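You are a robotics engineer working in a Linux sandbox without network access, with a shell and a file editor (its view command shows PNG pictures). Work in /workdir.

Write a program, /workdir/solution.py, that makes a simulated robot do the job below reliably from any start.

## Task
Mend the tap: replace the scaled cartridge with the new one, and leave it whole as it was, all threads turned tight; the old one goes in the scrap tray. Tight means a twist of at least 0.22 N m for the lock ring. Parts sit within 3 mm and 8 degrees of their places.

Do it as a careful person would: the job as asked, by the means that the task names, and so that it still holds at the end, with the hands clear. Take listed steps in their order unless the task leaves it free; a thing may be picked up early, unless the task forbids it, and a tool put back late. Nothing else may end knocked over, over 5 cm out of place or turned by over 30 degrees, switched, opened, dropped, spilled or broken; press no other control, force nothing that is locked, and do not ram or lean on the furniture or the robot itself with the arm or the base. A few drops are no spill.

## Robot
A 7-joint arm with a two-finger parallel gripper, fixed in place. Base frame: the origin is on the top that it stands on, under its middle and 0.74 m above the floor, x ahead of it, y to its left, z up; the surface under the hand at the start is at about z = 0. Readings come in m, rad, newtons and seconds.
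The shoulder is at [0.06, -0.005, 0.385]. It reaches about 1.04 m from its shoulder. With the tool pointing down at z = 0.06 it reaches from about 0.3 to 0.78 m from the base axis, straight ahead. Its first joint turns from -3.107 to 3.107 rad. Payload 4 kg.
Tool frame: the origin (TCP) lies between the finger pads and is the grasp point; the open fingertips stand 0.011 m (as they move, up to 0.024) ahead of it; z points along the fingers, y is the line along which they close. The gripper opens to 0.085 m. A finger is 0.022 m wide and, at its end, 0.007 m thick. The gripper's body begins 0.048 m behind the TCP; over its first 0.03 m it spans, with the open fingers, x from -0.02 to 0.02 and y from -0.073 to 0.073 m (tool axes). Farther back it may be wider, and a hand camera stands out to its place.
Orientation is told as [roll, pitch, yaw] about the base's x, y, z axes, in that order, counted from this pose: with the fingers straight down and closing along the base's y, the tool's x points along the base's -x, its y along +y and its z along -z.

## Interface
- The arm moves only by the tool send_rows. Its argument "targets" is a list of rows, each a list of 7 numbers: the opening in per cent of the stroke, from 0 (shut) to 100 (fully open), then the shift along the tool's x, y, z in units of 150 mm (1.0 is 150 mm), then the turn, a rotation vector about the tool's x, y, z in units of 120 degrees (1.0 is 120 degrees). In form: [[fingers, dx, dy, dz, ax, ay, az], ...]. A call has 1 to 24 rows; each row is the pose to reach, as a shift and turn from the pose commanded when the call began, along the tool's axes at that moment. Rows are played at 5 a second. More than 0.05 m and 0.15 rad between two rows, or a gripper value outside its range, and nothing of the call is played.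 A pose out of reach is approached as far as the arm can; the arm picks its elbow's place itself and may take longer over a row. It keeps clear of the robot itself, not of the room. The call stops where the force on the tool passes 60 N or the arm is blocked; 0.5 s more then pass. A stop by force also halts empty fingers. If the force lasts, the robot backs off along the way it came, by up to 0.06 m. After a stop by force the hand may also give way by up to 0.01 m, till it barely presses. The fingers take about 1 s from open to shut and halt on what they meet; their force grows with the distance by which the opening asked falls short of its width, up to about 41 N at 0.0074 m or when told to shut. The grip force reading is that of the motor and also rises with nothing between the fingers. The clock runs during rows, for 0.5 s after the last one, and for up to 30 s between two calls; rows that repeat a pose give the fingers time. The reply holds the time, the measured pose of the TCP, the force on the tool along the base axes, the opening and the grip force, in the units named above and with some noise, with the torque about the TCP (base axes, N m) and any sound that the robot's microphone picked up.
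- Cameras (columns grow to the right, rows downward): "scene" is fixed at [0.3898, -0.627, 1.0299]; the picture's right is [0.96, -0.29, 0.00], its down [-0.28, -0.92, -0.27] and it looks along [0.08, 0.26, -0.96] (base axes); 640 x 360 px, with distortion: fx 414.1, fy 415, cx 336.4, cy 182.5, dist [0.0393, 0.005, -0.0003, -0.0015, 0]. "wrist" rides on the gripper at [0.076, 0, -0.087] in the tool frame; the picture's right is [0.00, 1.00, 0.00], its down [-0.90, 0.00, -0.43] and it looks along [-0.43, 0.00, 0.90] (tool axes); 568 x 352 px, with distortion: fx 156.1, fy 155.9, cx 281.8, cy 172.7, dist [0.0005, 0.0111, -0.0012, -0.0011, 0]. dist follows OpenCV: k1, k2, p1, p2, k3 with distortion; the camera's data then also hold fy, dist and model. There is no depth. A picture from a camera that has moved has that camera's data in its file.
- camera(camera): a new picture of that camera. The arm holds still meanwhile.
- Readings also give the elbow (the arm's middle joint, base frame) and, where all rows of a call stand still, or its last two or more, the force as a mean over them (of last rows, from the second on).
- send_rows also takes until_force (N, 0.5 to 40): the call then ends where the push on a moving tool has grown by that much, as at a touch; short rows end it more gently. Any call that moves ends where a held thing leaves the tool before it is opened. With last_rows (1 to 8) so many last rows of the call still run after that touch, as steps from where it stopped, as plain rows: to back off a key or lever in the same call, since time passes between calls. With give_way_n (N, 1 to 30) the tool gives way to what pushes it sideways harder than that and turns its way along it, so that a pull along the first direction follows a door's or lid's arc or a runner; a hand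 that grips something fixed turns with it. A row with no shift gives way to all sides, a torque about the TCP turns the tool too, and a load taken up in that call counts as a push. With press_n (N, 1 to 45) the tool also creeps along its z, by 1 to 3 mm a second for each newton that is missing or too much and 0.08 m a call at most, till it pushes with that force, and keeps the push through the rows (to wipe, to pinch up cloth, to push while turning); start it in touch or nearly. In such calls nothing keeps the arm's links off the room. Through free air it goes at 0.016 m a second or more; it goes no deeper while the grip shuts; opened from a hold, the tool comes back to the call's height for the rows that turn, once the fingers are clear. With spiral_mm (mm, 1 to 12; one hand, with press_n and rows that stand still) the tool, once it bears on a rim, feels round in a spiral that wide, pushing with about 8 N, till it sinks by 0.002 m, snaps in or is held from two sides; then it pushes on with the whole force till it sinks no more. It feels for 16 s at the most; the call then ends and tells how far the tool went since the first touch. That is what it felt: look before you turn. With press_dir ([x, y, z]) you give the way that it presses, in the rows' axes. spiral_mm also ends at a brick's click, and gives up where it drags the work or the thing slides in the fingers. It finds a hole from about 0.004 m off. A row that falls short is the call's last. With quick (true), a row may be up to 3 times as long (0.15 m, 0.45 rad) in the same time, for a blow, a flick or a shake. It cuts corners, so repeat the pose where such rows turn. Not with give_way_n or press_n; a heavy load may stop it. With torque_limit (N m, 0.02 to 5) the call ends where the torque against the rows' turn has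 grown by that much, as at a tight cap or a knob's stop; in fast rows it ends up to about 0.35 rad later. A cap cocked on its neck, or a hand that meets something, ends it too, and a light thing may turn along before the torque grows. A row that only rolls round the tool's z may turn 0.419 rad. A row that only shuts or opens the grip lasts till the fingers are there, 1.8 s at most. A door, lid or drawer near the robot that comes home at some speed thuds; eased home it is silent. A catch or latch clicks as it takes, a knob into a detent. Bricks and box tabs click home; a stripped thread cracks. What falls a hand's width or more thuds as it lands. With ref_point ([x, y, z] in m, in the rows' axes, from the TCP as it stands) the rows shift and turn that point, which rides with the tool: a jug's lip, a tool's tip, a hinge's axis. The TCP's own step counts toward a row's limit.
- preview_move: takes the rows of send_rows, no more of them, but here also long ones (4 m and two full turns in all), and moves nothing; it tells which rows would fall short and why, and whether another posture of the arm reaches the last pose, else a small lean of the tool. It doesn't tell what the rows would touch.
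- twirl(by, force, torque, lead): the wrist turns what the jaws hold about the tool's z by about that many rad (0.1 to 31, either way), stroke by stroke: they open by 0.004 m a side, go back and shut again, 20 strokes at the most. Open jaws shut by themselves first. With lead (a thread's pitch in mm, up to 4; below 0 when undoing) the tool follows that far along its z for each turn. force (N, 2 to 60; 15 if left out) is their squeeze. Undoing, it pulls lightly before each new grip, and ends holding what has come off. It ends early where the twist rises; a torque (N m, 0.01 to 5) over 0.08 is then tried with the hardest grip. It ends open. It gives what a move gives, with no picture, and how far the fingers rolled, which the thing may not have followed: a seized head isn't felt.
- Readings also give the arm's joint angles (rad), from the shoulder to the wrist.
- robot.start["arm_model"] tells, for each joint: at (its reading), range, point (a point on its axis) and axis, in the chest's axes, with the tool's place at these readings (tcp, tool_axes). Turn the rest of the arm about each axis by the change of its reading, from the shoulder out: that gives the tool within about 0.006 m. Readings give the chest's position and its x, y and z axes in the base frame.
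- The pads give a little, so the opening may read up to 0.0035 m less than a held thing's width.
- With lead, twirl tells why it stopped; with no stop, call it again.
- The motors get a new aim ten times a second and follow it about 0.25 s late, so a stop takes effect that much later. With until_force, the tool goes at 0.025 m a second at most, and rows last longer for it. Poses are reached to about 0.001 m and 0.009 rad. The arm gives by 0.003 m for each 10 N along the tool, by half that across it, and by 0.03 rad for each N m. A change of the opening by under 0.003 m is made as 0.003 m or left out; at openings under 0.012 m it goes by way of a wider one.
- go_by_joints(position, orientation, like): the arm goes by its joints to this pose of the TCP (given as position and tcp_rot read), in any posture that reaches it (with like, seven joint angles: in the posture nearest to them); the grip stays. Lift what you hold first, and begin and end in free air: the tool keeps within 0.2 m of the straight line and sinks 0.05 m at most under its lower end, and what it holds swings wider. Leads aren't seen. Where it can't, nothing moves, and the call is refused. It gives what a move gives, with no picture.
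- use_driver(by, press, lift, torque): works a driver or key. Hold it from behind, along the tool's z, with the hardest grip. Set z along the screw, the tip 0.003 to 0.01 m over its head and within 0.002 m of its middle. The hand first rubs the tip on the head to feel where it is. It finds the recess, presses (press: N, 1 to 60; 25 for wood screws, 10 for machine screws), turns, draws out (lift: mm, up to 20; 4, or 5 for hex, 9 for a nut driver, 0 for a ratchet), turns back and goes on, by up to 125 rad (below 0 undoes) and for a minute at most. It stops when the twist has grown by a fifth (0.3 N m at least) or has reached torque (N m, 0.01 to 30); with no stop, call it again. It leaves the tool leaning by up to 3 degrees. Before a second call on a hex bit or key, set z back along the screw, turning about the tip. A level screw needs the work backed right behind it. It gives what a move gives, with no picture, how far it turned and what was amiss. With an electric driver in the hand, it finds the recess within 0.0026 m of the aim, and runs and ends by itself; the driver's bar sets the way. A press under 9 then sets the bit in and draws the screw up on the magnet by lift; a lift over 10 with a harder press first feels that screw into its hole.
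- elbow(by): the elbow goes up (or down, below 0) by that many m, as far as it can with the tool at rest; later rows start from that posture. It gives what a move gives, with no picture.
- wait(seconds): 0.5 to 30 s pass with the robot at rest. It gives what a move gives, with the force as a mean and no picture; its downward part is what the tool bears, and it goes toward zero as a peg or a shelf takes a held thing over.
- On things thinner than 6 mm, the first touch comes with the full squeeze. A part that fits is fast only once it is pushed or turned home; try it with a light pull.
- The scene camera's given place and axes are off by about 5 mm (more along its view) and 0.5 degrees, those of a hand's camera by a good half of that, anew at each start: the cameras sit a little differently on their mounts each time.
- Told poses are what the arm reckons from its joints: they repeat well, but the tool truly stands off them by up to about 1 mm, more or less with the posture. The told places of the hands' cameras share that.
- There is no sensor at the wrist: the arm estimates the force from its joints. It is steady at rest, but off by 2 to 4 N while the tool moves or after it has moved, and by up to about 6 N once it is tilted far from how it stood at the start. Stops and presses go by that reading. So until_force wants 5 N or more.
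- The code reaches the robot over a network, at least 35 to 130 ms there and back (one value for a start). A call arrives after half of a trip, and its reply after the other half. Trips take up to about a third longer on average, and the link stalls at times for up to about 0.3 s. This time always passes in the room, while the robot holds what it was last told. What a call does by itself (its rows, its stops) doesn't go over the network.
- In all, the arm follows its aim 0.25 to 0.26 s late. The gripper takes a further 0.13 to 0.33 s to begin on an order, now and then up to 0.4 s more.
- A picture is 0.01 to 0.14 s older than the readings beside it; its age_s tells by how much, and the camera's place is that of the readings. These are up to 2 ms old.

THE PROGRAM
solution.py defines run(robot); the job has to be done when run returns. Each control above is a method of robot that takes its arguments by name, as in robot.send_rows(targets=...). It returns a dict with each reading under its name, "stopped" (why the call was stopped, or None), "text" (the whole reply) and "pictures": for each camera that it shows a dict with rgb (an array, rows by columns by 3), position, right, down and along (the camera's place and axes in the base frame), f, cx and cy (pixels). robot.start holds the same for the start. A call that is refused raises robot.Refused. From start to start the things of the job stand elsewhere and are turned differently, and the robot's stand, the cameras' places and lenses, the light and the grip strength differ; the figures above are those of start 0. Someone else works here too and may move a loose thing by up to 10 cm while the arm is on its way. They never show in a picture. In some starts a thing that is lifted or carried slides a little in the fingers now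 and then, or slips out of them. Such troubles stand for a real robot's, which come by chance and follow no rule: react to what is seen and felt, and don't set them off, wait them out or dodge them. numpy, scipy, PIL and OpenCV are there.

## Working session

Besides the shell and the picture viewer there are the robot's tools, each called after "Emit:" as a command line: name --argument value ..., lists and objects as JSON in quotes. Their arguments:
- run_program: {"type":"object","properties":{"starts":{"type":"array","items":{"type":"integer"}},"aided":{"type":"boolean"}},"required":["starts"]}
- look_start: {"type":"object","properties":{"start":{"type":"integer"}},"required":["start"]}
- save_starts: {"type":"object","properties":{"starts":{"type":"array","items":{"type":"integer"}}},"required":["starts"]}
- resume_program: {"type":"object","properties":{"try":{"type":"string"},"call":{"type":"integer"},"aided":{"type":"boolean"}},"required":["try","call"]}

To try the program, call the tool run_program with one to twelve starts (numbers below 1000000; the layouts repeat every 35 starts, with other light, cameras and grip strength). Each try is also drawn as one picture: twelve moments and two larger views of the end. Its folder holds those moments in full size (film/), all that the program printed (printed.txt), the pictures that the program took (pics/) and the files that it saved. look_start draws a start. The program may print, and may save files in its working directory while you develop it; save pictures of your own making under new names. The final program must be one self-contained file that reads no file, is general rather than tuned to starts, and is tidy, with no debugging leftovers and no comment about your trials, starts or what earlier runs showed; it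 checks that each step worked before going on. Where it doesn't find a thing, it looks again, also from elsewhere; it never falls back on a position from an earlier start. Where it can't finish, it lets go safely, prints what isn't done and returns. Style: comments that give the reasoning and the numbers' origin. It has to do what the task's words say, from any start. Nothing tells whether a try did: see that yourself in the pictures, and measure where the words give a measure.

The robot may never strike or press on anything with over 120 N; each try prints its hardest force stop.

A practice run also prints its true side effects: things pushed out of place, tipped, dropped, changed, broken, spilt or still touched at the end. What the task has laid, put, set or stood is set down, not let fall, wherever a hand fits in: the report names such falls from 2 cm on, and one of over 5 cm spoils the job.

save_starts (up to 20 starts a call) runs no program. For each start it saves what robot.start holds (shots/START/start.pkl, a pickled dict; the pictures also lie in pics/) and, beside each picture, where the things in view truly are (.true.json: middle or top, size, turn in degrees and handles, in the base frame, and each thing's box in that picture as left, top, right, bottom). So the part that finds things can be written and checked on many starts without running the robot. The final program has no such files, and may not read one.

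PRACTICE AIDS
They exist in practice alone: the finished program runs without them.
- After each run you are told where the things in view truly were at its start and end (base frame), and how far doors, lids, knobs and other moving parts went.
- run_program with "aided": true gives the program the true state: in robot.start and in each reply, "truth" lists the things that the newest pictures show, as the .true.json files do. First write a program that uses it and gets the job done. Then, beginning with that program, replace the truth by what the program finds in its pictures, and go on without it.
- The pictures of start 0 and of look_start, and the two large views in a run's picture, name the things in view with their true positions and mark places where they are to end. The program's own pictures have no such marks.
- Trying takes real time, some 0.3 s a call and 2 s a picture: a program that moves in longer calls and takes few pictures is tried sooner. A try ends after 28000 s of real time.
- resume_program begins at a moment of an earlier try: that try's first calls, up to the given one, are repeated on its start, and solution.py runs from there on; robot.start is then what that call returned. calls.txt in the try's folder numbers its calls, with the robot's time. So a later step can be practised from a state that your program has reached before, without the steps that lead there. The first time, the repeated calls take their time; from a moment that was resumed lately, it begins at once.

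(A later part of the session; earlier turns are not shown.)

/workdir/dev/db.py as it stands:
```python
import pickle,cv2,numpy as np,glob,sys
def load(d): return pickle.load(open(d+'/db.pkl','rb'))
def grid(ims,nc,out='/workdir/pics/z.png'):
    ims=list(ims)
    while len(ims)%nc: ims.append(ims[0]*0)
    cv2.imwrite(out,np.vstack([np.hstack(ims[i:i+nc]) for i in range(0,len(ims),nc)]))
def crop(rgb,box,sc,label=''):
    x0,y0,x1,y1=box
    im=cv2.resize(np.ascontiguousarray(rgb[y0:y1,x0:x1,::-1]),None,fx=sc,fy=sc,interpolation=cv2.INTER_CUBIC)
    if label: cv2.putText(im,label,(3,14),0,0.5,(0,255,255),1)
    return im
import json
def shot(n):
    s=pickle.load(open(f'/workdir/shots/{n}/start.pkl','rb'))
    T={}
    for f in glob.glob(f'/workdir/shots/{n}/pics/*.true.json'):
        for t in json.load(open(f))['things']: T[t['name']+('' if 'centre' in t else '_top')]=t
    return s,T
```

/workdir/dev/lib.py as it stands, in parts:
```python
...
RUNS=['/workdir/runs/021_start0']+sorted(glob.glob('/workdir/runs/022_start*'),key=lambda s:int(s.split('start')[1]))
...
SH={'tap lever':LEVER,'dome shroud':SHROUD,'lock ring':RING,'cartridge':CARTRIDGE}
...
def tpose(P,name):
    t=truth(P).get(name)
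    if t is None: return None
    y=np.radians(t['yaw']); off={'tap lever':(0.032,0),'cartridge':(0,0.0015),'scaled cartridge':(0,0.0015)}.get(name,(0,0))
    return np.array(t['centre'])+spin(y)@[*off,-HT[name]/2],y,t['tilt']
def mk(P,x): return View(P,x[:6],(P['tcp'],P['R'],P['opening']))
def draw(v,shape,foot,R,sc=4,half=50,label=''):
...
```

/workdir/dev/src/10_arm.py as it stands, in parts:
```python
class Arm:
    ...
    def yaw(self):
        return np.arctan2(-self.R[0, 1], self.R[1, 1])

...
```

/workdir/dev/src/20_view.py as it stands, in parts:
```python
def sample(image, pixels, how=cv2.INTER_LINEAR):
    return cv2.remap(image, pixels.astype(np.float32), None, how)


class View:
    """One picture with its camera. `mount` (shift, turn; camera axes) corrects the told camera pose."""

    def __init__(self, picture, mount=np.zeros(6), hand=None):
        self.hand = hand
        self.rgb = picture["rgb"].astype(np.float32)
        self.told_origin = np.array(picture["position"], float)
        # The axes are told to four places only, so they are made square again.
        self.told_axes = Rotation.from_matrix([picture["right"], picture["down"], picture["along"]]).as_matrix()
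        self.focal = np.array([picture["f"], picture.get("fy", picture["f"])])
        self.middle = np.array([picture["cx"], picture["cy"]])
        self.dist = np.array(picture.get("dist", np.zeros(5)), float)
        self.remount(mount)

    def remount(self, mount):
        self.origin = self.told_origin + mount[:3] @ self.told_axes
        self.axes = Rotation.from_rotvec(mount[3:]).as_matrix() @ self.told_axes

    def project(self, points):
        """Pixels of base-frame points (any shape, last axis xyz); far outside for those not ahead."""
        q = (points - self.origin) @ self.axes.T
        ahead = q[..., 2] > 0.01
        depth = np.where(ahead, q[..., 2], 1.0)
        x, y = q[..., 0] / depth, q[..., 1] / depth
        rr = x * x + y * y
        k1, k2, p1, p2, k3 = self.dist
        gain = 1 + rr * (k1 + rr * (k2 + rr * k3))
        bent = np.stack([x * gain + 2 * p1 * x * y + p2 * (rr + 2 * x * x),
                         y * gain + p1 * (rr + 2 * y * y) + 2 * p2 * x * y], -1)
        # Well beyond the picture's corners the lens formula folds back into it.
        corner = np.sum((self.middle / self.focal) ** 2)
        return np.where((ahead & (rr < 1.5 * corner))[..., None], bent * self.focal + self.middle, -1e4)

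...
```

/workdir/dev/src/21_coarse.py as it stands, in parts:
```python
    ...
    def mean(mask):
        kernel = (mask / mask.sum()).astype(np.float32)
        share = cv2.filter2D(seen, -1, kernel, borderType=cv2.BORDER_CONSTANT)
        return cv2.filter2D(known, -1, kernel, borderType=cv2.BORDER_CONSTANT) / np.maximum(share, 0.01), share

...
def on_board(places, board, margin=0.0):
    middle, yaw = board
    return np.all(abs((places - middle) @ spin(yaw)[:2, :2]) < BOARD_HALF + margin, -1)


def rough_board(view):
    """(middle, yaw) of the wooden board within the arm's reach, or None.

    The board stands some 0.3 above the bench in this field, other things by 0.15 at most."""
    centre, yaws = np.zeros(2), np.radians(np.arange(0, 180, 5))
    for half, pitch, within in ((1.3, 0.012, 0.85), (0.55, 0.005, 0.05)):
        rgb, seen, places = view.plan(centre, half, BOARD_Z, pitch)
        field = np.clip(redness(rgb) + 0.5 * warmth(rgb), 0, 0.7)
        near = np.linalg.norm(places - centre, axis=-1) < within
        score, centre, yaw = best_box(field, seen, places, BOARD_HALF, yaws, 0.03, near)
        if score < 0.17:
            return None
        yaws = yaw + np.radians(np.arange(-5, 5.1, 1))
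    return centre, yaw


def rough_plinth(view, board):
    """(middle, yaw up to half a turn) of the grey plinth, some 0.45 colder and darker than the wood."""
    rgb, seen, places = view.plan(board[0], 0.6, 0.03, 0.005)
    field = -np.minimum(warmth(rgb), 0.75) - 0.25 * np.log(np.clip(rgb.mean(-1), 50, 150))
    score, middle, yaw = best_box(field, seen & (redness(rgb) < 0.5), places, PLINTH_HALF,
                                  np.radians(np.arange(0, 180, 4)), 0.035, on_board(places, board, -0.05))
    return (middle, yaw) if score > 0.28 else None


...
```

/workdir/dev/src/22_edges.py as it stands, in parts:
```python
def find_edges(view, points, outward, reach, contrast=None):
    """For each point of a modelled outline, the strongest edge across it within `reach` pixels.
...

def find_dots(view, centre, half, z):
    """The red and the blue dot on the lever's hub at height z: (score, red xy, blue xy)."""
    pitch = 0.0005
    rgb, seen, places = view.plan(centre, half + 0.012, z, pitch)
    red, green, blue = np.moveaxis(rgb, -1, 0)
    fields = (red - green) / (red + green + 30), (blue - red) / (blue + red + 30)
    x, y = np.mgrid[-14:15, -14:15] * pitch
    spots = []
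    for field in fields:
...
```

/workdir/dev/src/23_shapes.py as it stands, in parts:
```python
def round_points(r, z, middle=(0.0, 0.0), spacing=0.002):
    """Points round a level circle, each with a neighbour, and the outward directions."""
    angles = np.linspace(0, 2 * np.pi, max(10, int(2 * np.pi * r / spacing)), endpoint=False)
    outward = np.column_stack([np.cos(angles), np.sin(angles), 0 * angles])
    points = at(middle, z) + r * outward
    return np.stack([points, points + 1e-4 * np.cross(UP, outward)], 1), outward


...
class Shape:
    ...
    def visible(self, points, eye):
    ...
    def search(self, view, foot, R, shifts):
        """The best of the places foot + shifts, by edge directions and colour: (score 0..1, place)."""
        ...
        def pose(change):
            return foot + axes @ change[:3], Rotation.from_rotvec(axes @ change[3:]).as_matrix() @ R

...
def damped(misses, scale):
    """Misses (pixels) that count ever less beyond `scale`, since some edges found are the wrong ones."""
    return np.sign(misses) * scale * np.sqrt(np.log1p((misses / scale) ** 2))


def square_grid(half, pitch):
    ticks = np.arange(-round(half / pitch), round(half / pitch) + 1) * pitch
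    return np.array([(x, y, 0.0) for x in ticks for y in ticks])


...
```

```bash
cd /workdir && cat > dev/src/00_head.py <<'EOF'
"""Mend the mixer tap: take off lever, shroud and lock ring, swap the cartridge, build it up again.

Units are m, rad and N, in the base frame unless said otherwise. The kit's sizes and colours were
measured in calibrated pictures; where its things stand is found anew each time.
"""
from dataclasses import dataclass
from functools import cached_property

import cv2
import numpy as np
from scipy import ndimage
from scipy.optimize import least_squares
from scipy.spatial.transform import Rotation

UP = np.array([0.0, 0.0, 1.0])
FINGERS_DOWN = np.diag([-1.0, 1.0, -1.0])
STROKE = 0.085

BOARD_Z = 0.009
BOARD_HALF = np.array([0.42, 0.15])
TRAY_HALF = np.array([0.056, 0.066])
TRAY_FLOOR = 0.013

# The tap's own axes start on its column; the spout and the lever's handle point along -x.
PLINTH_X = -0.03
PLINTH_HALF = np.array([0.12, 0.085])
PLINTH_EDGES = [(PLINTH_HALF, BOARD_Z), (PLINTH_HALF, 0.0173), (PLINTH_HALF - 0.010, 0.0537)]
DOTS = (-0.008, 0.005)      # the red dot on the lever's hub; the blue one mirrors it in y
HUB_Z = 0.2025              # the hub's top, with the lever on the tap


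class Trouble(Exception):
    """A step has not worked and cannot be made good."""


def wrap(angle):
    """The same angle within -pi..pi."""
    return (angle + np.pi) % (2 * np.pi) - np.pi


def heading(angle):
    return np.array([np.cos(angle), np.sin(angle)])


def direction(vector):
    return np.arctan2(vector[1], vector[0])


def spin(yaw):
    """Rotation about the vertical."""
    return Rotation.from_euler("z", yaw).as_matrix()


def at(xy, z):
    return np.array([xy[0], xy[1], z], float)


def apart(a, b):
    """Level distance."""
    return np.hypot(a[0] - b[0], a[1] - b[1])


def attitude(yaw, lean=0.0):
    """Tool axes: fingers down, leaned about the closing line towards the camera's side.

    The camera then stands on the side opposite to heading(yaw)."""
    return spin(yaw) @ Rotation.from_euler("y", lean).as_matrix() @ FINGERS_DOWN


def finger_lead(opening):
    """How far the fingertips stand ahead of the TCP: 0.011 open, 0.024 shut, on an arc between."""
    return np.sqrt(0.0575 ** 2 - (opening / 2 - 0.0055) ** 2) - 0.033
EOF
python - <<'EOF'
s=open('/workdir/dev/src/20_view.py').read()
a=s.index('class View:'); b=s.index('    def remount')
s=s[:a]+'''class View:
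    """One picture with its camera; for the hand's camera also the tool's (position, axes, opening)."""

    def __init__(self, picture):
        self.rgb = picture["rgb"].astype(np.float32)
        self.told_origin = np.array(picture["position"], float)
        # The axes are told to four places only, so they are made square again.
        self.told_axes = Rotation.from_matrix([picture["right"], picture["down"], picture["along"]]).as_matrix()
        self.origin, self.axes, self.hand = self.told_origin, self.told_axes, None
        self.focal = np.array([picture["f"], picture.get("fy", picture["f"])])
        self.middle = np.array([picture["cx"], picture["cy"]])
        self.dist = np.array(picture.get("dist", np.zeros(5)), float)

'''+s[s.index('    def project'):]
open('/workdir/dev/src/20_view.py','w').write(s)
EOF
cat > dev/src/24_rig.py <<'EOF'


def box_outline(view, middle, yaw, levels, spacing):
    """Outline of stacked boxes from this view: on each side the level (half sizes, z) that stands out most."""
    points, outward = [], []
    for side in range(4):
        normal = at(heading(yaw + side * np.pi / 2), 0)
        along, eye = np.cross(UP, normal), (view.origin - at(middle, 0)) @ normal
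        half, z = max(levels, key=lambda level: (level[0][side % 2] - eye) / (view.origin[2] - level[1]))
        length = half[1 - side % 2] - 0.01
        line = at(middle, z) + half[side % 2] * normal + np.arange(-length, length, spacing)[:, None] * along
        points.append(np.stack([line, line + 1e-4 * along], 1))
        outward.append(np.tile(normal, (len(line), 1)))
    return np.concatenate(points), np.concatenate(outward)


class Outline:
    """The edges of the plinth or the board as found in one view, kept in the thing's own axes."""

    def __init__(self, view, pose, middle, levels, spacing, contrast, reach):
        turn = spin(pose[2])
        points, outward = box_outline(view, pose[:2] + middle * turn[:2, 0], pose[2], levels, spacing)
        pixels, normals, slope = find_edges(view, points, outward, reach, np.array(contrast))
        good = slope > 4
        self.view, self.pixels, self.normals = view, pixels[good], normals[good]
        self.points = (points[good, 0] - at(pose, 0)) @ turn

    def misses(self, pose):
        return np.sum((self.view.project(at(pose, 0) + self.points @ spin(pose[2]).T) - self.pixels) * self.normals, 1)


def plinth_outline(view, tap, reach):
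    return Outline(view, tap, PLINTH_X, PLINTH_EDGES, 0.006, (0.5, 0.0, -0.5), reach)


def board_outline(view, board, reach):
    return Outline(view, board, 0.0, [(BOARD_HALF, BOARD_Z)], 0.02, (-1.3, 1.0, 0.3), reach)


def fit_plinth(view, tap):
    """The tap's (x, y, yaw) from its plinth in one view, and how many of the edge points agree."""
    for reach in (6, 3, 2):
        outline, last = plinth_outline(view, tap, reach), tap
        tap = least_squares(lambda pose: np.r_[damped(outline.misses(pose), reach / 4), (pose - last) / 0.01],
                            tap, x_scale=0.001).x
    return tap, int(np.sum(abs(outline.misses(tap)) < 0.7))


class Rig:
    """Where the hand's camera really sits. Its told place is off by some 3 mm, the job needs under 1."""

    def __init__(self, view, p, R):
        self.place = (view.told_origin - p) @ R     # as told, in the tool's axes
        self.axes = view.told_axes @ R
        self.offset = np.zeros(3)                   # between told camera and told TCP, in the base's axes
        self.mount = np.zeros(6)                    # true against told: shift and turn in the camera's axes

    def apply(self, view, opening):
        origin, R = view.told_origin - self.offset, view.told_axes.T @ self.axes
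        view.hand = origin - R @ self.place, R, opening
        view.origin = origin + self.mount[:3] @ view.told_axes
        view.axes = Rotation.from_rotvec(self.mount[3:]).as_matrix() @ view.told_axes
        return view

    def calibrate(self, shots, tap, board):
        """From (view, TCP, tool axes) all round the whole tap: the mount, then (tap, board) as x, y, yaw.

        The dots close by fix the camera's shift, the plinth and the board further off its turn."""
        views = [view for view, _, _ in shots]
        design = np.concatenate([np.column_stack([R, np.eye(3)[:, :2]]) for _, _, R in shots])
        told = np.linalg.lstsq(design, np.concatenate([view.told_origin - p for view, p, _ in shots]), rcond=None)[0]
        self.place, self.offset = told[:3], at(told[3:], 0)
        self.axes = Rotation.from_matrix([view.told_axes @ R for view, _, R in shots]).mean().as_matrix()
        dots = []
        for view in views:
            score, *pair = find_dots(self.apply(view, STROKE), tap[:2], 0.02, HUB_Z)
            if score > DOTS_CLEAR:
                dots.append((view, view.project(np.array([at(dot, HUB_Z) for dot in pair]))))
        if len(dots) < 3:
            return None

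        def dot_misses(pose):
            both = at(pose, HUB_Z) + np.array([[*DOTS, 0], [DOTS[0], -DOTS[1], 0]]) @ spin(pose[2]).T
            return np.concatenate([(view.project(both) - pixels).ravel() for view, pixels in dots])

        def misses(x):
            self.mount = x[:6]
            for view in views:
                self.apply(view, STROKE)
            edges = [plinth.misses(x[6:9]) for plinth in plinths] + [rim.misses(x[9:]) for rim in rims]
            return np.r_[damped(np.concatenate(edges), reach / 4), 5 * dot_misses(x[6:9]), x[:3] / 0.006, x[3:6] / 0.01]

        x = np.r_[self.mount, tap, board]
        for reach in (6, 4, 2, 2):
            plinths = [plinth_outline(view, x[6:9], reach) for view in views]
            rims = [board_outline(view, x[9:], reach) for view in views]
            x = least_squares(misses, x, x_scale=0.001, max_nfev=8).x
            misses(x)
        say('cal', x[:3] * 1000, np.degrees(x[3:6]), self.offset * 1000, x[6:9], 'dots', len(dots), dot_misses(x[6:9]).std())  #D
        return (x[6:9], x[9:]) if np.sqrt(np.mean(dot_misses(x[6:9]) ** 2)) < 0.6 else None
EOF
python - <<'EOF'
s=open('/workdir/dev/src/22_edges.py').read()
s=s.replace('def find_dots(','DOTS_CLEAR = 0.08    # a clear pair scores 0.15 to 0.35; glare or chance 0.04 at most\n\n\ndef find_dots(')
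open('/workdir/dev/src/22_edges.py','w').write(s)
s=open('/workdir/dev/src/21_coarse.py').read()
s=s.replace("    middle, yaw = board\n    return np.all(abs((places - middle) @ spin(yaw)[:2, :2]) < BOARD_HALF + margin, -1)","    return np.all(abs((places - board[:2]) @ spin(board[2])[:2, :2]) < BOARD_HALF + margin, -1)")
s=s.replace("return centre, yaw","return np.r_[centre, yaw]").replace("board[0]","board[:2]").replace("(middle, yaw) if","np.r_[middle, yaw] if").replace('"""(middle, yaw','"""(x, y, yaw')
open('/workdir/dev/src/21_coarse.py','w').write(s)
s=open('/workdir/dev/lib.py').read()
s=s.replace("def mk(P,x): return View(P,x[:6],(P['tcp'],P['R'],P['opening']))","def mk(P,rig): return rig.apply(View(P),P['opening'])\ndef say(*a): print(*a)")
open('/workdir/dev/lib.py','w').write(s)
EOF
cat > /tmp/a.py <<'EOF'
exec(open('/workdir/dev/lib.py').read())
import time
out={}
for d in RUNS:
    D=load(d); T=shot(int(d.split('start')[1]))[1]; t0=time.time()
    X=np.array(T['dome shroud']['centre'][:2]); ty=np.radians(T['dome shroud']['yaw'])
    S=[(View(P),P['tcp'],P['R']) for P in D if P['tag'] in('over','cal','ontap tap lever')]
    rig=Rig(*S[0]); v=rig.apply(S[0][0],STROKE); b=rough_board(v); p=rough_plinth(v,b)
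    sc,r,bl=find_dots(v,p[:2],0.05,HUB_Z); y=direction(r-bl)-np.pi/2; y=y+wrap(2*(p[2]-y))/2
    tap=np.r_[(r+bl)/2-DOTS[0]*heading(y),y]
    tap,board=rig.calibrate(S,tap,b); print('   ',d[-7:],(tap[:2]-X)*1000,np.degrees(wrap(tap[2]-ty)).round(2),round(time.time()-t0,1))
    out[d]=(rig.__dict__,tap,board)
    o=[]
    for P in D:
        if P['tag'].startswith(('above','seated','ontap')) and P['cam']=='wrist':
            t2,n=fit_plinth(mk(P,rig),tap); e=(t2-tap)*1000; o.append(f'{e[0]:.1f},{e[1]:.1f},{e[2]/17.45:.1f}({n})')
    print('   ',*o)
pickle.dump(out,open('dev/cal.pkl','wb'))
EOF
python /tmp/a.py
cat >> dev/lib.py <<'EOF'
def rigs():
    C={}
    for d,(r,tap,board) in pickle.load(open('/workdir/dev/cal.pkl','rb')).items():
        C[d]=Rig.__new__(Rig); C[d].__dict__.update(r,tap=tap,board=board)
    return C
EOF
python - <<'EOF'
import sys; sys.path.insert(0,'/workdir/dev')
from db import *
print([ (round(shot(n)[0]['position'][2],2),np.round(shot(n)[0]['tcp_rot'],1).tolist()) for n in range(35)])
EOF
```

```text
cal [ 0.4   -0.614 -4.859] [ 0.357 -0.14  -0.189] [0.092 1.035 0.   ] [ 0.353 -0.367  0.254] dots 5 0.19663835578894734
    _start0 [-0.243 -0.544] -0.46 1.6
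    -0.1,0.3,0.0(108) -0.7,-0.1,-0.0(93) -0.1,0.1,-0.0(95) -0.1,-0.2,-0.1(101) 0.2,-0.9,-0.2(97) 0.0,-0.6,-0.1(90) 0.2,-1.3,-0.1(95) -0.0,-0.4,-0.0(90) 0.2,-0.5,-0.1(86) -0.0,-0.9,-0.1(91) 0.4,-0.1,-0.1(75) -0.2,0.1,-0.1(108)
cal [-2.034 -3.066 -1.109] [ 0.241 -0.238  0.008] [-0.528 -0.766  0.   ] [ 0.065 -0.535 -1.003] dots 5 0.12371104031770142
    _start1 [ 0.533 -0.682] -0.47 1.7
    0.0,-0.4,-0.0(105) 0.0,-0.1,-0.0(94) 0.1,-0.5,0.0(98) 0.1,-0.3,-0.0(108)
cal [ 1.42  -0.039 -0.179] [ 0.099 -0.118 -0.122] [-0.47 -0.74  0.  ] [ 0.121 -0.554 -0.734] dots 5 0.14501726348169688
    _start2 [0.932 0.006] -0.04 1.7
    -0.0,0.5,0.0(108) -0.1,0.3,0.1(92) -0.2,-0.1,0.1(93) -0.5,0.8,-0.1(79) 0.1,0.5,-0.0(93) 0.1,-0.0,-0.0(87) 0.4,0.1,0.0(98) -0.4,-0.1,0.1(87) -0.4,-0.1,0.0(93) -0.0,-0.4,0.0(89) -0.1,-0.2,-0.0(75) -0.1,-1.7,-0.0(109)
cal [ 3.954  0.178 -2.864] [0.18  0.14  0.125] [-1.039  0.544  0.   ] [ 0.009 -0.517 -0.939] dots 5 0.1151391693182355
    _start3 [-0.357  0.619] -0.78 1.7
    0.4,-0.3,0.1(110) -0.2,-0.4,0.1(93) 0.1,-0.1,0.1(94) 0.8,-0.6,0.1(104) -0.1,-0.4,0.1(98) -0.0,-0.2,0.1(91) 0.1,-0.3,0.1(100) 0.1,-0.8,0.1(92) 0.2,-0.6,0.1(95) 0.2,-0.4,0.1(93) 0.3,-0.6,0.0(76) 0.6,-0.8,0.1(112)
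cal [-0.481  2.554 -5.064] [ 0.305 -0.163 -0.091] [1.219 0.098 0.   ] [ 0.098 -0.475 -0.601] dots 5 0.23338116232360256
    _start4 [ 0.403 -0.517] 0.54 1.9
    -0.3,0.2,-0.1(110) -0.2,-0.0,-0.1(95) -0.1,-0.2,-0.1(96) -0.7,0.5,-0.0(104) 0.1,0.2,-0.0(97) -0.2,0.1,0.0(93) 0.2,0.3,-0.0(94) -0.2,0.3,0.0(85) -0.1,0.3,-0.0(92) -0.1,0.4,-0.0(92) -0.2,0.4,0.0(74) -0.1,0.2,0.0(112)
cal [-0.808 -0.781  0.284] [ 0.194 -0.235 -0.153] [-0.703  0.605  0.   ] [ 0.075 -0.502 -0.84 ] dots 5 0.14536542875662642
    _start6 [ 0.518 -0.378] -0.14 1.8
    0.2,-0.1,0.0(105) 0.2,-0.0,0.0(93) 0.1,0.2,0.0(95) -0.0,-0.2,0.1(104) -0.3,-0.2,0.1(104)
cal [-0.791 -0.134 -3.311] [-0.258  0.084 -0.088] [-0.735  0.865  0.   ] [ 0.204 -0.344 -0.184] dots 5 0.15148696360611014
    start11 [-0.286  0.08 ] 0.44 1.6
    0.4,-0.1,0.0(106) -0.2,0.1,-0.0(93) -0.1,-0.5,0.1(99) -0.1,0.0,-0.0(108) -0.2,-0.2,0.0(98) -0.4,-0.2,-0.0(92) -0.0,-0.0,-0.1(94) -0.1,-0.5,-0.0(90) 0.2,-0.3,-0.0(86) 0.0,-0.3,-0.0(94) 0.1,-0.0,0.0(74) -0.1,-0.1,-0.1(108)
cal [ 0.789  0.313 -1.683] [-0.227 -0.153 -0.035] [-0.5    0.881  0.   ] [ 0.023 -0.549 -0.966] dots 5 0.09669862073079633
    start12 [-0.253  0.384] -0.35 1.7
    -0.0,0.1,-0.1(107) -0.0,-0.3,-0.0(92) -0.1,-0.1,0.0(94) -0.1,-0.3,-0.0(104) -0.4,-0.1,-0.0(87) -0.1,-0.3,-0.0(88) -0.1,-0.2,0.0(96) -0.2,-0.5,0.0(91) -0.1,-0.3,-0.1(93) 0.0,-1.1,-0.0(91) 0.1,-0.6,-0.1(75) -0.0,-0.7,-0.1(108)
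cal [ 1.573  0.677 -0.939] [ 0.251 -0.319  0.057] [-0.884 -0.123  0.   ] [ 0.062 -0.468 -0.586] dots 5 0.16311136793503844
    start15 [ 0.085 -0.276] 0.43 1.6
    -0.0,0.6,0.0(106) 0.1,0.0,0.0(92) 0.2,-0.0,0.0(96) -0.4,-0.4,0.0(101) -0.5,-0.1,0.0(95) -0.4,0.1,-0.0(86) -0.2,-0.2,-0.0(92) -0.4,0.0,0.0(88) 0.1,-0.2,0.1(85) 0.3,-0.0,0.1(94) 0.0,0.1,0.1(73) -0.9,0.2,-0.0(109)
cal [ 2.428 -0.87   3.193] [ 0.06  -0.176 -0.074] [-0.541 -0.852  0.   ] [ 0.277 -0.291  0.35 ] dots 5 0.24331259672061106
    start18 [0.606 0.691] 0.07 1.6
    -0.2,0.4,0.1(106) -0.2,0.5,-0.0(90) 0.1,-0.1,-0.0(93) -0.0,0.4,0.0(113) 0.6,0.4,0.0(94) 0.1,0.3,0.0(88) -0.0,0.4,-0.0(92) -0.2,-0.1,-0.0(93) -0.0,-0.1,-0.0(85) -0.3,-0.4,-0.1(91) -0.2,-0.3,-0.0(76) 0.0,0.1,-0.0(112)
cal [ 0.182 -0.792  2.708] [0.109 0.177 0.134] [-0.076 -1.218  0.   ] [0.387 0.324 1.557] dots 5 0.075091451218418
    start21 [-0.316 -0.584] 0.24 1.4
    -0.1,0.1,0.0(103) 0.1,-0.3,-0.0(92) 0.2,0.3,0.1(94) 0.3,0.3,-0.0(104) 0.1,0.0,-0.0(88) 0.0,0.4,-0.0(89) 0.1,0.2,-0.0(99) 0.4,0.3,0.0(81) 0.1,0.3,-0.0(91) 0.0,0.2,0.0(90) 0.0,0.2,0.0(73) 0.0,0.1,0.0(109)
cal [ 0.489 -0.892 -0.617] [ 0.124 -0.071 -0.037] [-1.188  0.049  0.   ] [0.372 0.381 1.29 ] dots 5 0.16780130494879836
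    start25 [-0.702  0.142] -0.07 1.5
    -0.2,-0.3,-0.1(104) -0.1,-0.0,-0.1(96) -0.2,-0.3,-0.0(103) -0.2,-0.6,-0.2(80) -0.0,0.1,-0.1(93) 0.3,-0.2,-0.0(87) -0.1,0.2,-0.1(86) 0.1,0.0,-0.1(91) 0.2,-0.1,-0.0(91) 0.2,-0.0,-0.1(102) 0.3,-0.1,-0.1(75) 0.2,0.2,-0.1(106)
cal [-2.12  -2.029 -1.777] [ 0.147 -0.143 -0.052] [-0.34   0.677  0.   ] [ 0.172 -0.57  -1.273] dots 5 0.09300333312896777
    start32 [-0.098 -1.402] 0.07 1.5
    -0.0,-0.1,-0.0(106) -0.0,-0.2,-0.0(108) 0.2,-0.4,0.1(111) 0.5,0.3,0.1(96) 0.3,0.1,0.0(94) 0.2,0.1,0.1(89) 0.3,0.3,0.1(87) 0.2,0.2,0.1(98) -0.1,0.3,0.1(91) 0.1,0.1,-0.0(112) 0.2,0.3,0.0(76) 0.1,0.0,-0.1(113)
[(0.38, [0.0, 0.0, -0.0]), (0.4, [-0.0, 0.0, 0.0]), (0.41, [0.0, 0.0, 0.0]), (0.36, [0.0, 0.0, -0.0]), (0.39, [-0.0, -0.0, 0.0]), (0.38, [-0.0, 0.0, 0.0]), (0.41, [0.0, -0.0, 0.0]), (0.42, [0.0, 0.0, 0.0]), (0.44, [0.0, 0.0, 0.0]), (0.42, [0.0, 0.0, 0.0]), (0.38, [-0.0, 0.0, 0.0]), (0.44, [0.0, 0.0, 0.0]), (0.35, [0.0, 0.0, 0.0]), (0.42, [0.0, 0.0, 0.0]), (0.38, [0.0, 0.0, -0.0]), (0.39, [0.0, 0.0, 0.0]), (0.42, [0.0, 0.0, 0.0]), (0.42, [0.0, 0.0, -0.0]), (0.38, [0.0, 0.0, -0.0]), (0.4, [0.0, 0.0, 0.0]), (0.4, [0.0, 0.0, 0.0]), (0.42, [0.0, 0.0, 0.0]), (0.41, [0.0, 0.0, 0.0]), (0.42, [0.0, 0.0, 0.0]), (0.41, [0.0, 0.0, 0.0]), (0.39, [0.0, -0.0, 0.0]), (0.41, [0.0, -0.0, -0.0]), (0.45, [0.0, 0.0, 0.0]), (0.41, [0.0, 0.0, 0.0]), (0.4, [0.0, -0.0, 0.0]), (0.37, [0.0, 0.0, 0.0]), (0.37, [0.0, 0.0, 0.0]), (0.4, [0.0, 0.0, -0.0]), (0.39, [0.0, 0.0, 0.0]), (0.36, [0.0, 0.0, 0.0])]
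```

```bash
cd /workdir && cat > dev/dims.py <<'EOF'
exec(open('/workdir/dev/lib.py').read())
C=rigs()
DB={d:[P for P in load(d) if P['tag'].split()[0] in ('high','hover','around','ontap','tap','seated')] for d in RUNS}
for name,sh in SH.items():
    S=[]
    for d in RUNS:
        V=[]
        for tag in ('hover','around'):
            P=[P for P in DB[d] if P['tag']==tag+' '+name]
            if P: V.append(mk(P[-1],C[d])); PP=P[-1]
        if len(V)<2 or (name=='cartridge' and d.endswith('t6')): continue
        f0,y,_=tpose(PP,name); f0[2]=0.009
        sc,f=sh.search(V[1],f0,spin(y),square_grid(0.006,0.001)); S.append([V,f,spin(y)])
    for it in range(2):
        M=[]
        for s in S:
            s[1][2]=.009; s[1],s[2],q=sh.fit(s[0],s[1],s[2],[.003,.003,.001,1e-3,1e-3,.1]); m=[]
            for v in s[0]:
                for i,(r,z,mid,con) in enumerate(sh.circles):
                    pts,out=round_points(r,z,mid); k=sh.visible(pts[:,0],(v.origin-s[1])@s[2]); pts,out=pts[k],out[k]
                    if len(pts)<3: continue
                    px,n,sl=find_edges(v,s[1]+pts@s[2].T,out@s[2].T,1.5,con); k=sl>2.5
                    m.append((v,i,pts[k,0],out[k],px[k],n[k]))
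            M.append(m)
        nc=len(sh.circles)
        def res(x,parts=False):
            o=[[] for _ in range(nc)]
            for j,(s,m) in enumerate(zip(S,M)):
                for v,i,p,out,px,n in m:
                    o[i].append(np.sum((v.project(s[1]+x[2*nc+3*j:][:3]+(p+out*x[2*i]+UP*x[2*i+1])@s[2].T)-px)*n,1))
            if parts: return [np.concatenate(a) for a in o]
            return np.r_[damped(np.concatenate(sum(o,[])),0.4),[(s[1][2]+x[2*nc+3*j+2]-.009)/.001 for j,s in enumerate(S)],x[:2*nc]/.003]
        x=least_squares(res,np.zeros(2*nc+3*len(S)),x_scale=1e-3,max_nfev=6).x
        if it==0: print(name,[(round((c[0]+x[2*i])*1000,2),round((c[1]+x[2*i+1])*1000,2),round(1.48*np.median(abs(r)),2)) for i,(c,r) in enumerate(zip(sh.circles,res(x,True)))],np.array([s[1][2] for s in S])*1000); break
    Z={'tap lever':.1726,'dome shroud':.1447,'lock ring':.1475,'cartridge':.123}[name]
    for tag in ('ontap','tap around','seated'):
        o=[]
        for d in RUNS:
            P=[P for P in DB[d] if P['tag']==tag+' '+name]
            if not P: continue
            v=mk(P[-1],C[d]); f0=at(C[d].tap,Z); f,R,q=sh.fit([v],f0,spin(C[d].tap[2]),[1e-5,.002,.002,1e-3,1e-3,.02],v.hand[1]); o.append(np.r_[(f-f0)@v.hand[1]*1000,q])
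        if o: print('   ',tag,np.mean(o,0),np.std(o,0))
EOF
python dev/dims.py | sed 's/np.float64//g'
```

```text
tap lever [((20.82), (30.54), (0.33)), ((23.43), (1.75), (0.31)), ((2.68), (30.45), (0.19)), ((2.75), (30.53), (0.21))] [9.401 9.681 9.411 9.49  9.917 9.564 9.835 9.717 9.528 9.481 9.094]
    ontap [ 0.    -0.09  -0.204  0.866] [0.    0.174 0.246 0.02 ]
    tap around [ 0.     0.083 -0.289  0.857] [0.    0.166 0.233 0.056]
    seated [ 0.     0.259 -0.278  0.846] [0.    0.348 0.759 0.022]
dome shroud [((13.24), (27.55), (0.23)), ((27.85), (0.87), (0.27)), ((27.96), (20.67), (0.69))] [ 9.839 10.171  9.302  9.825  8.688  9.758 10.222 10.044  9.654  9.712  9.215]
    ontap [ 0.     0.412 -0.495  0.516] [0.    0.209 1.116 0.054]
    tap around [ 0.     0.132 -1.12   0.568] [0.    0.138 0.457 0.054]
    seated [-0.     0.409 -1.035  0.582] [0.    0.317 1.077 0.049]
lock ring [((24.03), (15.98), (0.31)), ((12.57), (15.95), (0.23)), ((24.18), (1.8), (0.25))] [ 9.843  9.874  9.737  9.703 10.197 10.148  9.685  9.481  9.466  9.66   9.395]
    ontap [ 0.     0.243 -0.043  0.701] [0.    0.133 0.308 0.042]
    tap around [ 0.     0.089 -0.201  0.762] [0.    0.148 0.291 0.053]
    seated [ 0.     0.183 -0.823  0.671] [0.    0.268 1.324 0.069]
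cartridge [((17.04), (8.58), (0.26)), ((17.4), (37.27), (0.33)), ((12.09), (37.27), (0.17)), ((12.02), (49.91), (0.23))] [9.694 9.719 8.814 9.444 9.278 9.461 9.339 9.309 9.365 9.194 8.974 8.946]
    seated [0.    0.027 1.068 0.594] [0.    0.363 0.692 0.039]
```

```bash
cd /workdir && python - <<'EOF'
s=open('/workdir/dev/src/00_head.py').read()
s=s.replace("PLINTH_HALF = np.array([0.12, 0.085])","PLINTH_HALF = np.array([0.1198, 0.0848])")
s=s.replace("BOARD_HALF = np.array([0.42, 0.15])","BOARD_HALF = np.array([0.4196, 0.1497])\nBOARD_EDGES = [(BOARD_HALF, 0.0083)]")
open('/workdir/dev/src/00_head.py','w').write(s)
s=open('/workdir/dev/src/24_rig.py').read()
s=s.replace("[(BOARD_HALF, BOARD_Z)]","BOARD_EDGES")
open('/workdir/dev/src/24_rig.py','w').write(s)
EOF
cp /tmp/a.py dev/mkcal.py; python dev/mkcal.py | grep cal | cut -c1-60; python dev/dims.py | sed 's/np.float64//g'
```

```text
cal [ 0.402 -0.315 -3.847] [ 0.276 -0.138 -0.196] [0.092 1.0
cal [-2.002 -2.742 -0.118] [ 0.156 -0.232  0.017] [-0.528 -0
cal [1.44  0.24  0.831] [ 0.022 -0.108 -0.139] [-0.47 -0.74 
cal [ 3.978  0.472 -1.793] [0.097 0.154 0.104] [-1.039  0.54
cal [-0.458  2.836 -4.05 ] [ 0.225 -0.157 -0.089] [1.219 0.0
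cal [-0.775 -0.495  1.32 ] [ 0.115 -0.225 -0.165] [-0.703  0
cal [-0.792  0.157 -2.26 ] [-0.338  0.083 -0.087] [-0.735  0
cal [ 0.802  0.609 -0.619] [-0.31  -0.148 -0.04 ] [-0.5    0
cal [1.591 0.938 0.082] [ 0.176 -0.309  0.034] [-0.884 -0.12
cal [ 2.49  -0.592  4.159] [-0.018 -0.151 -0.108] [-0.541 -0
cal [ 0.18  -0.499  3.707] [0.029 0.179 0.137] [-0.076 -1.21
cal [ 0.474 -0.604  0.39 ] [ 0.046 -0.074 -0.031] [-1.188  0
cal [-2.086 -1.74  -0.818] [ 0.067 -0.137 -0.057] [-0.34   0
tap lever [((20.77), (29.9), (0.34)), ((23.39), (1.17), (0.32)), ((2.67), (29.78), (0.19)), ((2.74), (29.85), (0.21))] [8.719 8.971 8.659 8.821 9.293 8.803 9.135 9.015 8.969 8.887 8.487]
    ontap [-0.    -0.059 -0.234  0.864] [0.    0.204 0.227 0.026]
    tap around [-0.     0.105 -0.087  0.866] [0.    0.171 0.222 0.044]
    seated [-0.     0.286 -0.361  0.855] [0.    0.355 0.773 0.018]
dome shroud [((13.17), (27.01), (0.24)), ((27.79), (0.35), (0.27)), ((27.91), (20.15), (0.66))] [9.179 9.485 8.563 9.113 9.274 9.113 9.531 9.468 8.996 9.082 8.667]
    ontap [-0.     0.45  -0.577  0.53 ] [0.    0.223 1.033 0.058]
    tap around [ 0.     0.198 -1.071  0.597] [0.    0.14  0.427 0.055]
    seated [-0.     0.491 -0.804  0.592] [0.    0.304 1.132 0.056]
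lock ring [((23.98), (15.29), (0.32)), ((12.53), (15.29), (0.23)), ((24.16), (1.25), (0.26))] [9.146 9.137 8.997 8.993 9.416 9.384 8.913 8.814 8.728 8.93  8.751]
    ontap [0.    0.278 0.107 0.718] [0.    0.129 0.3   0.038]
    tap around [0.    0.166 0.153 0.825] [0.    0.141 0.305 0.034]
    seated [ 0.     0.252 -0.615  0.749] [0.    0.254 1.387 0.03 ]
cartridge [((16.98), (8.29), (0.25)), ((17.32), (36.94), (0.32)), ((12.04), (36.95), (0.17)), ((11.96), (49.55), (0.23))] [9.407 9.388 8.461 9.053 8.943 9.078 8.978 8.938 8.969 8.819 8.688 8.677]
    seated [0.    0.068 1.025 0.622] [0.    0.349 0.674 0.047]
```

```bash
cd /workdir && grep -h -A1 '^tight' runs/022_start*/log.txt | sed 's/np.float64//g' | cut -c1-200; grep -h '^push' runs/022_start*/log.txt | cut -c1-100 | head -12; cat > /tmp/c.py <<'EOF'
exec(open('/workdir/dev/lib.py').read())
C=rigs(); acc=0;n=0
r,z=np.meshgrid(np.arange(0.015,0.025,0.0005),np.arange(.04,.018,-.001))
for d in RUNS:
    for P in load(d):
        if P['tag'] in('hover cartridge','around cartridge') and not d.endswith('t6'):
            v=mk(P,C[d]); f0,y,_=tpose(P,'cartridge'); f0[2]=.009
            if np.cos(direction(v.origin-f0)-(y-np.pi/2))>0.3 or np.cos(direction(v.origin-f0)-(y-np.pi/2))<-.3: continue
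            f,R,q=CARTRIDGE.fit([v],f0,spin(y),[.003,.003,.0005,1e-3,1e-3,.1])
            if q<.6: continue
            u=at(heading(y-np.pi/2),0); c=sample(v.rgb,v.project(f+r[...,None]*u+z[...,None]*UP)); acc=acc+np.minimum(c[...,0],c[...,2]); n+=1
print(n); print(np.c_[z[:,0]*1000,acc/n].round().astype(int)); print((r[0]*1e4).round())
EOF
python /tmp/c.py
```

```text
tight 6 stopped in row 11: the torque grew by the amount a -1.2901653072362542 (array([ 0.204, -0.344,  0.155]), (1.6580627893946132), 0)
[(22, 0.37), (26, 0.38), (28, 0.49), (27, 0.59), (29, 0.11), (35, 0.59), (37, 0.57), (22, 0.29)] []
--
tight 6 stopped in row 10: the torque grew by the amount a -1.0820129999831654 (array([ 0.023, -0.549,  0.155]), (0.9075712110370514), 0)
[(15, 0.06), (17, 0.72), (20, -0.21), (18, 0.61), (22, 0.85), (32, 0.69), (33, 0.84), (31, 0.6)] []
--
tight 6 stopped in row 11: the torque grew by the amount a -1.2489959999973335 (array([ 0.062, -0.468,  0.155]), (1.3089969389957472), 0)
[(19, 0.48), (21, 0.33), (22, 0.42), (25, 0.14), (25, 0.71), (22, 0.4), (29, 0.81), (33, 0.8)] []
--
tight 6 stopped in row 10: the torque grew by the amount a -1.078197307219586 (array([ 0.276, -0.292,  0.155]), (2.356194490192345), 0)
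[(7, 0.21), (8, -0.01), (14, 0.18), (13, 0.56), (20, 0.4), (15, 0.35), (11, 0.29), (11, 0.35)] []
--
tight 6 stopped in row 10: the torque grew by the amount a -1.096174306979755 (array([ 0.12 , -0.554,  0.155]), (1.117010721276371), 0)
[(22, 0.47), (22, 0.77), (28, 0.84), (27, 0.68), (26, 0.7), (25, 0.62), (25, 0.5), (19, 0.68)] []
--
tight 3 stopped in row 18: the torque grew by the amount a -2.140006000182003 (array([0.387, 0.325, 0.157]), (-1.1344640137963142), 0)
[(4, 0.14), (1, 0.15), (7, 0.2), (6, 0.16), (4, 0.0), (4, 0.11), (8, 0.1), (5, 0.1)] []
--
tight 0 stopped in row 7: the torque grew by the amount as -0.6220099999716657 (array([0.373, 0.381, 0.16 ]), (2.8099800957108707), 0)
[(-1, 0.14), (-2, 0.21), (1, 0.19), (0, 0.08), (4, 0.0), (2, 0.1), (1, -0.01), (5, 0.04)] []
--
tight 6 stopped in row 9: the torque grew by the amount as -0.9410060000139997 (array([ 0.009, -0.518,  0.155]), (1.1344640137963142), 0)
[(2, 0.23), (1, -0.09), (7, 0.23), (6, 0.17), (8, 0.47), (14, 0.51), (11, 0.5), (17, 0.66)] []
--
tight 6 stopped in row 11: the torque grew by the amount a -1.173189307182252 (array([ 0.172, -0.569,  0.155]), (-2.6179938779914944), 0)
[(21, 0.64), (24, 0.78), (26, 0.54), (29, 0.85), (31, 0.96), (33, 0.99), (29, 0.84), (31, 0.84)] []
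--
tight 3 stopped in row 10: the torque grew by the amount a -1.119209307370589 (array([ 0.098, -0.474,  0.158]), (0.7330382858376184), 0)
[(-5, 0.06), (-1, 0.11), (0, 0.02), (-3, 0.06), (1, -0.02), (4, 0.02), (1, -0.03), (2, 0.08)] []
push 6 [-1.65  4.44 20.49] 0.1648 ['snap']
push 4 [-2.64  4.98 18.07] 0.1982 ['snap']
push 7 [-0.44  4.16 16.97] 0.1659 []
push 4 [ 0.02  3.85 18.28] 0.1985 ['snap']
push 6 [ 0.06  2.58 16.98] 0.1614 ['snap']
push 5 [-0.41  9.14 22.39] 0.198 ['snap']
push 5 [-2.52  3.41 20.96] 0.1661 ['snap']
push 4 [-2.6   3.27 20.83] 0.1986 ['snap']
push 5 [-1.09  4.39 16.96] 0.1642 ['snap']
push 4 [-1.55  6.79 18.6 ] 0.1986 ['snap']
push 5 [-3.18 -2.25 24.05] 0.1684 ['snap']
push 5 [-2.2  -6.34 21.62] 0.1985 ['snap']
26
[[ 40  60  71  89 121 150 161 164 158 146 124 104  94  90  88  88  88  88  88  88  88  89]
 [ 39  58  66  81 110 145 163 169 166 156 135 110  97  91  88  88  87  87  87  88  88  88]
 [ 38  57  62  74 100 135 160 171 170 162 143 118 101  93  89  88  87  87  87  87  87  88]
 [ 37  56  59  69  91 124 156 169 173 165 150 126 105  95  89  87  87  86  86  86  87  87]
 [ 36  56  57  66  84 116 150 167 173 168 157 133 110  97  90  87  86  86  86  86  86  86]
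 [ 35  55  56  64  78 110 145 165 174 170 161 141 117 101  92  87  86  85  85  85  86  86]
 [ 34  55  55  61  74 104 139 164 174 172 165 147 124 105  94  88  86  85  85  85  85  85]
 [ 33  54  54  59  71  99 134 162 174 175 168 154 132 110  97  89  86  85  85  85  85  85]
 [ 32  53  52  57  69  93 129 160 174 177 172 161 139 116 100  90  86  85  84  84  84  84]
 [ 31  53  52  56  68  89 124 157 172 178 173 165 145 121 104  92  86  84  84  84  84  84]
 [ 30  52  52  55  67  85 118 152 168 175 172 165 147 125 107  94  87  84  83  83  84  84]
 [ 29  52  51  54  65  82 112 145 163 169 167 161 146 126 109  96  88  84  83  83  83  83]
 [ 28  52  51  54  64  80 107 139 157 163 162 157 144 125 109  97  89  84  83  82  82  83]
 [ 27  52  51  53  63  80 105 134 154 160 160 155 144 126 109  98  89  85  82  82  82  82]
 [ 26  52  51  53  62  80 102 130 150 156 157 152 143 127 109  99  90  85  82  81  81  81]
 [ 25  52  51  53  61  78 101 125 146 152 153 149 141 126 110  99  91  85  82  81  80  80]
 [ 24  52  51  53  61  77  97 119 137 144 145 142 135 123 109  98  91  85  82  80  80  80]
 [ 23  52  51  54  61  75  92 110 124 130 133 131 125 117 107  96  90  85  82  80  80  79]
 [ 22  53  52  54  61  73  88 102 112 117 120 119 116 110 103  95  89  85  81  80  79  79]
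 [ 21  53  53  56  62  73  85  96 103 106 109 109 107 103  99  93  88  84  81  79  79  79]
 [ 20  54  53  57  64  73  84  92  96  98 100 101 100  98  95  91  87  83  81  79  78  78]
 [ 19  54  54  59  66  74  84  90  91  92  94  95  95  94  91  89  85  82  80  78  78  78]]
[150. 155. 160. 165. 170. 175. 180. 185. 190. 195. 200. 205. 210. 215. 220. 225. 230. 235. 240. 245. 250.]
```

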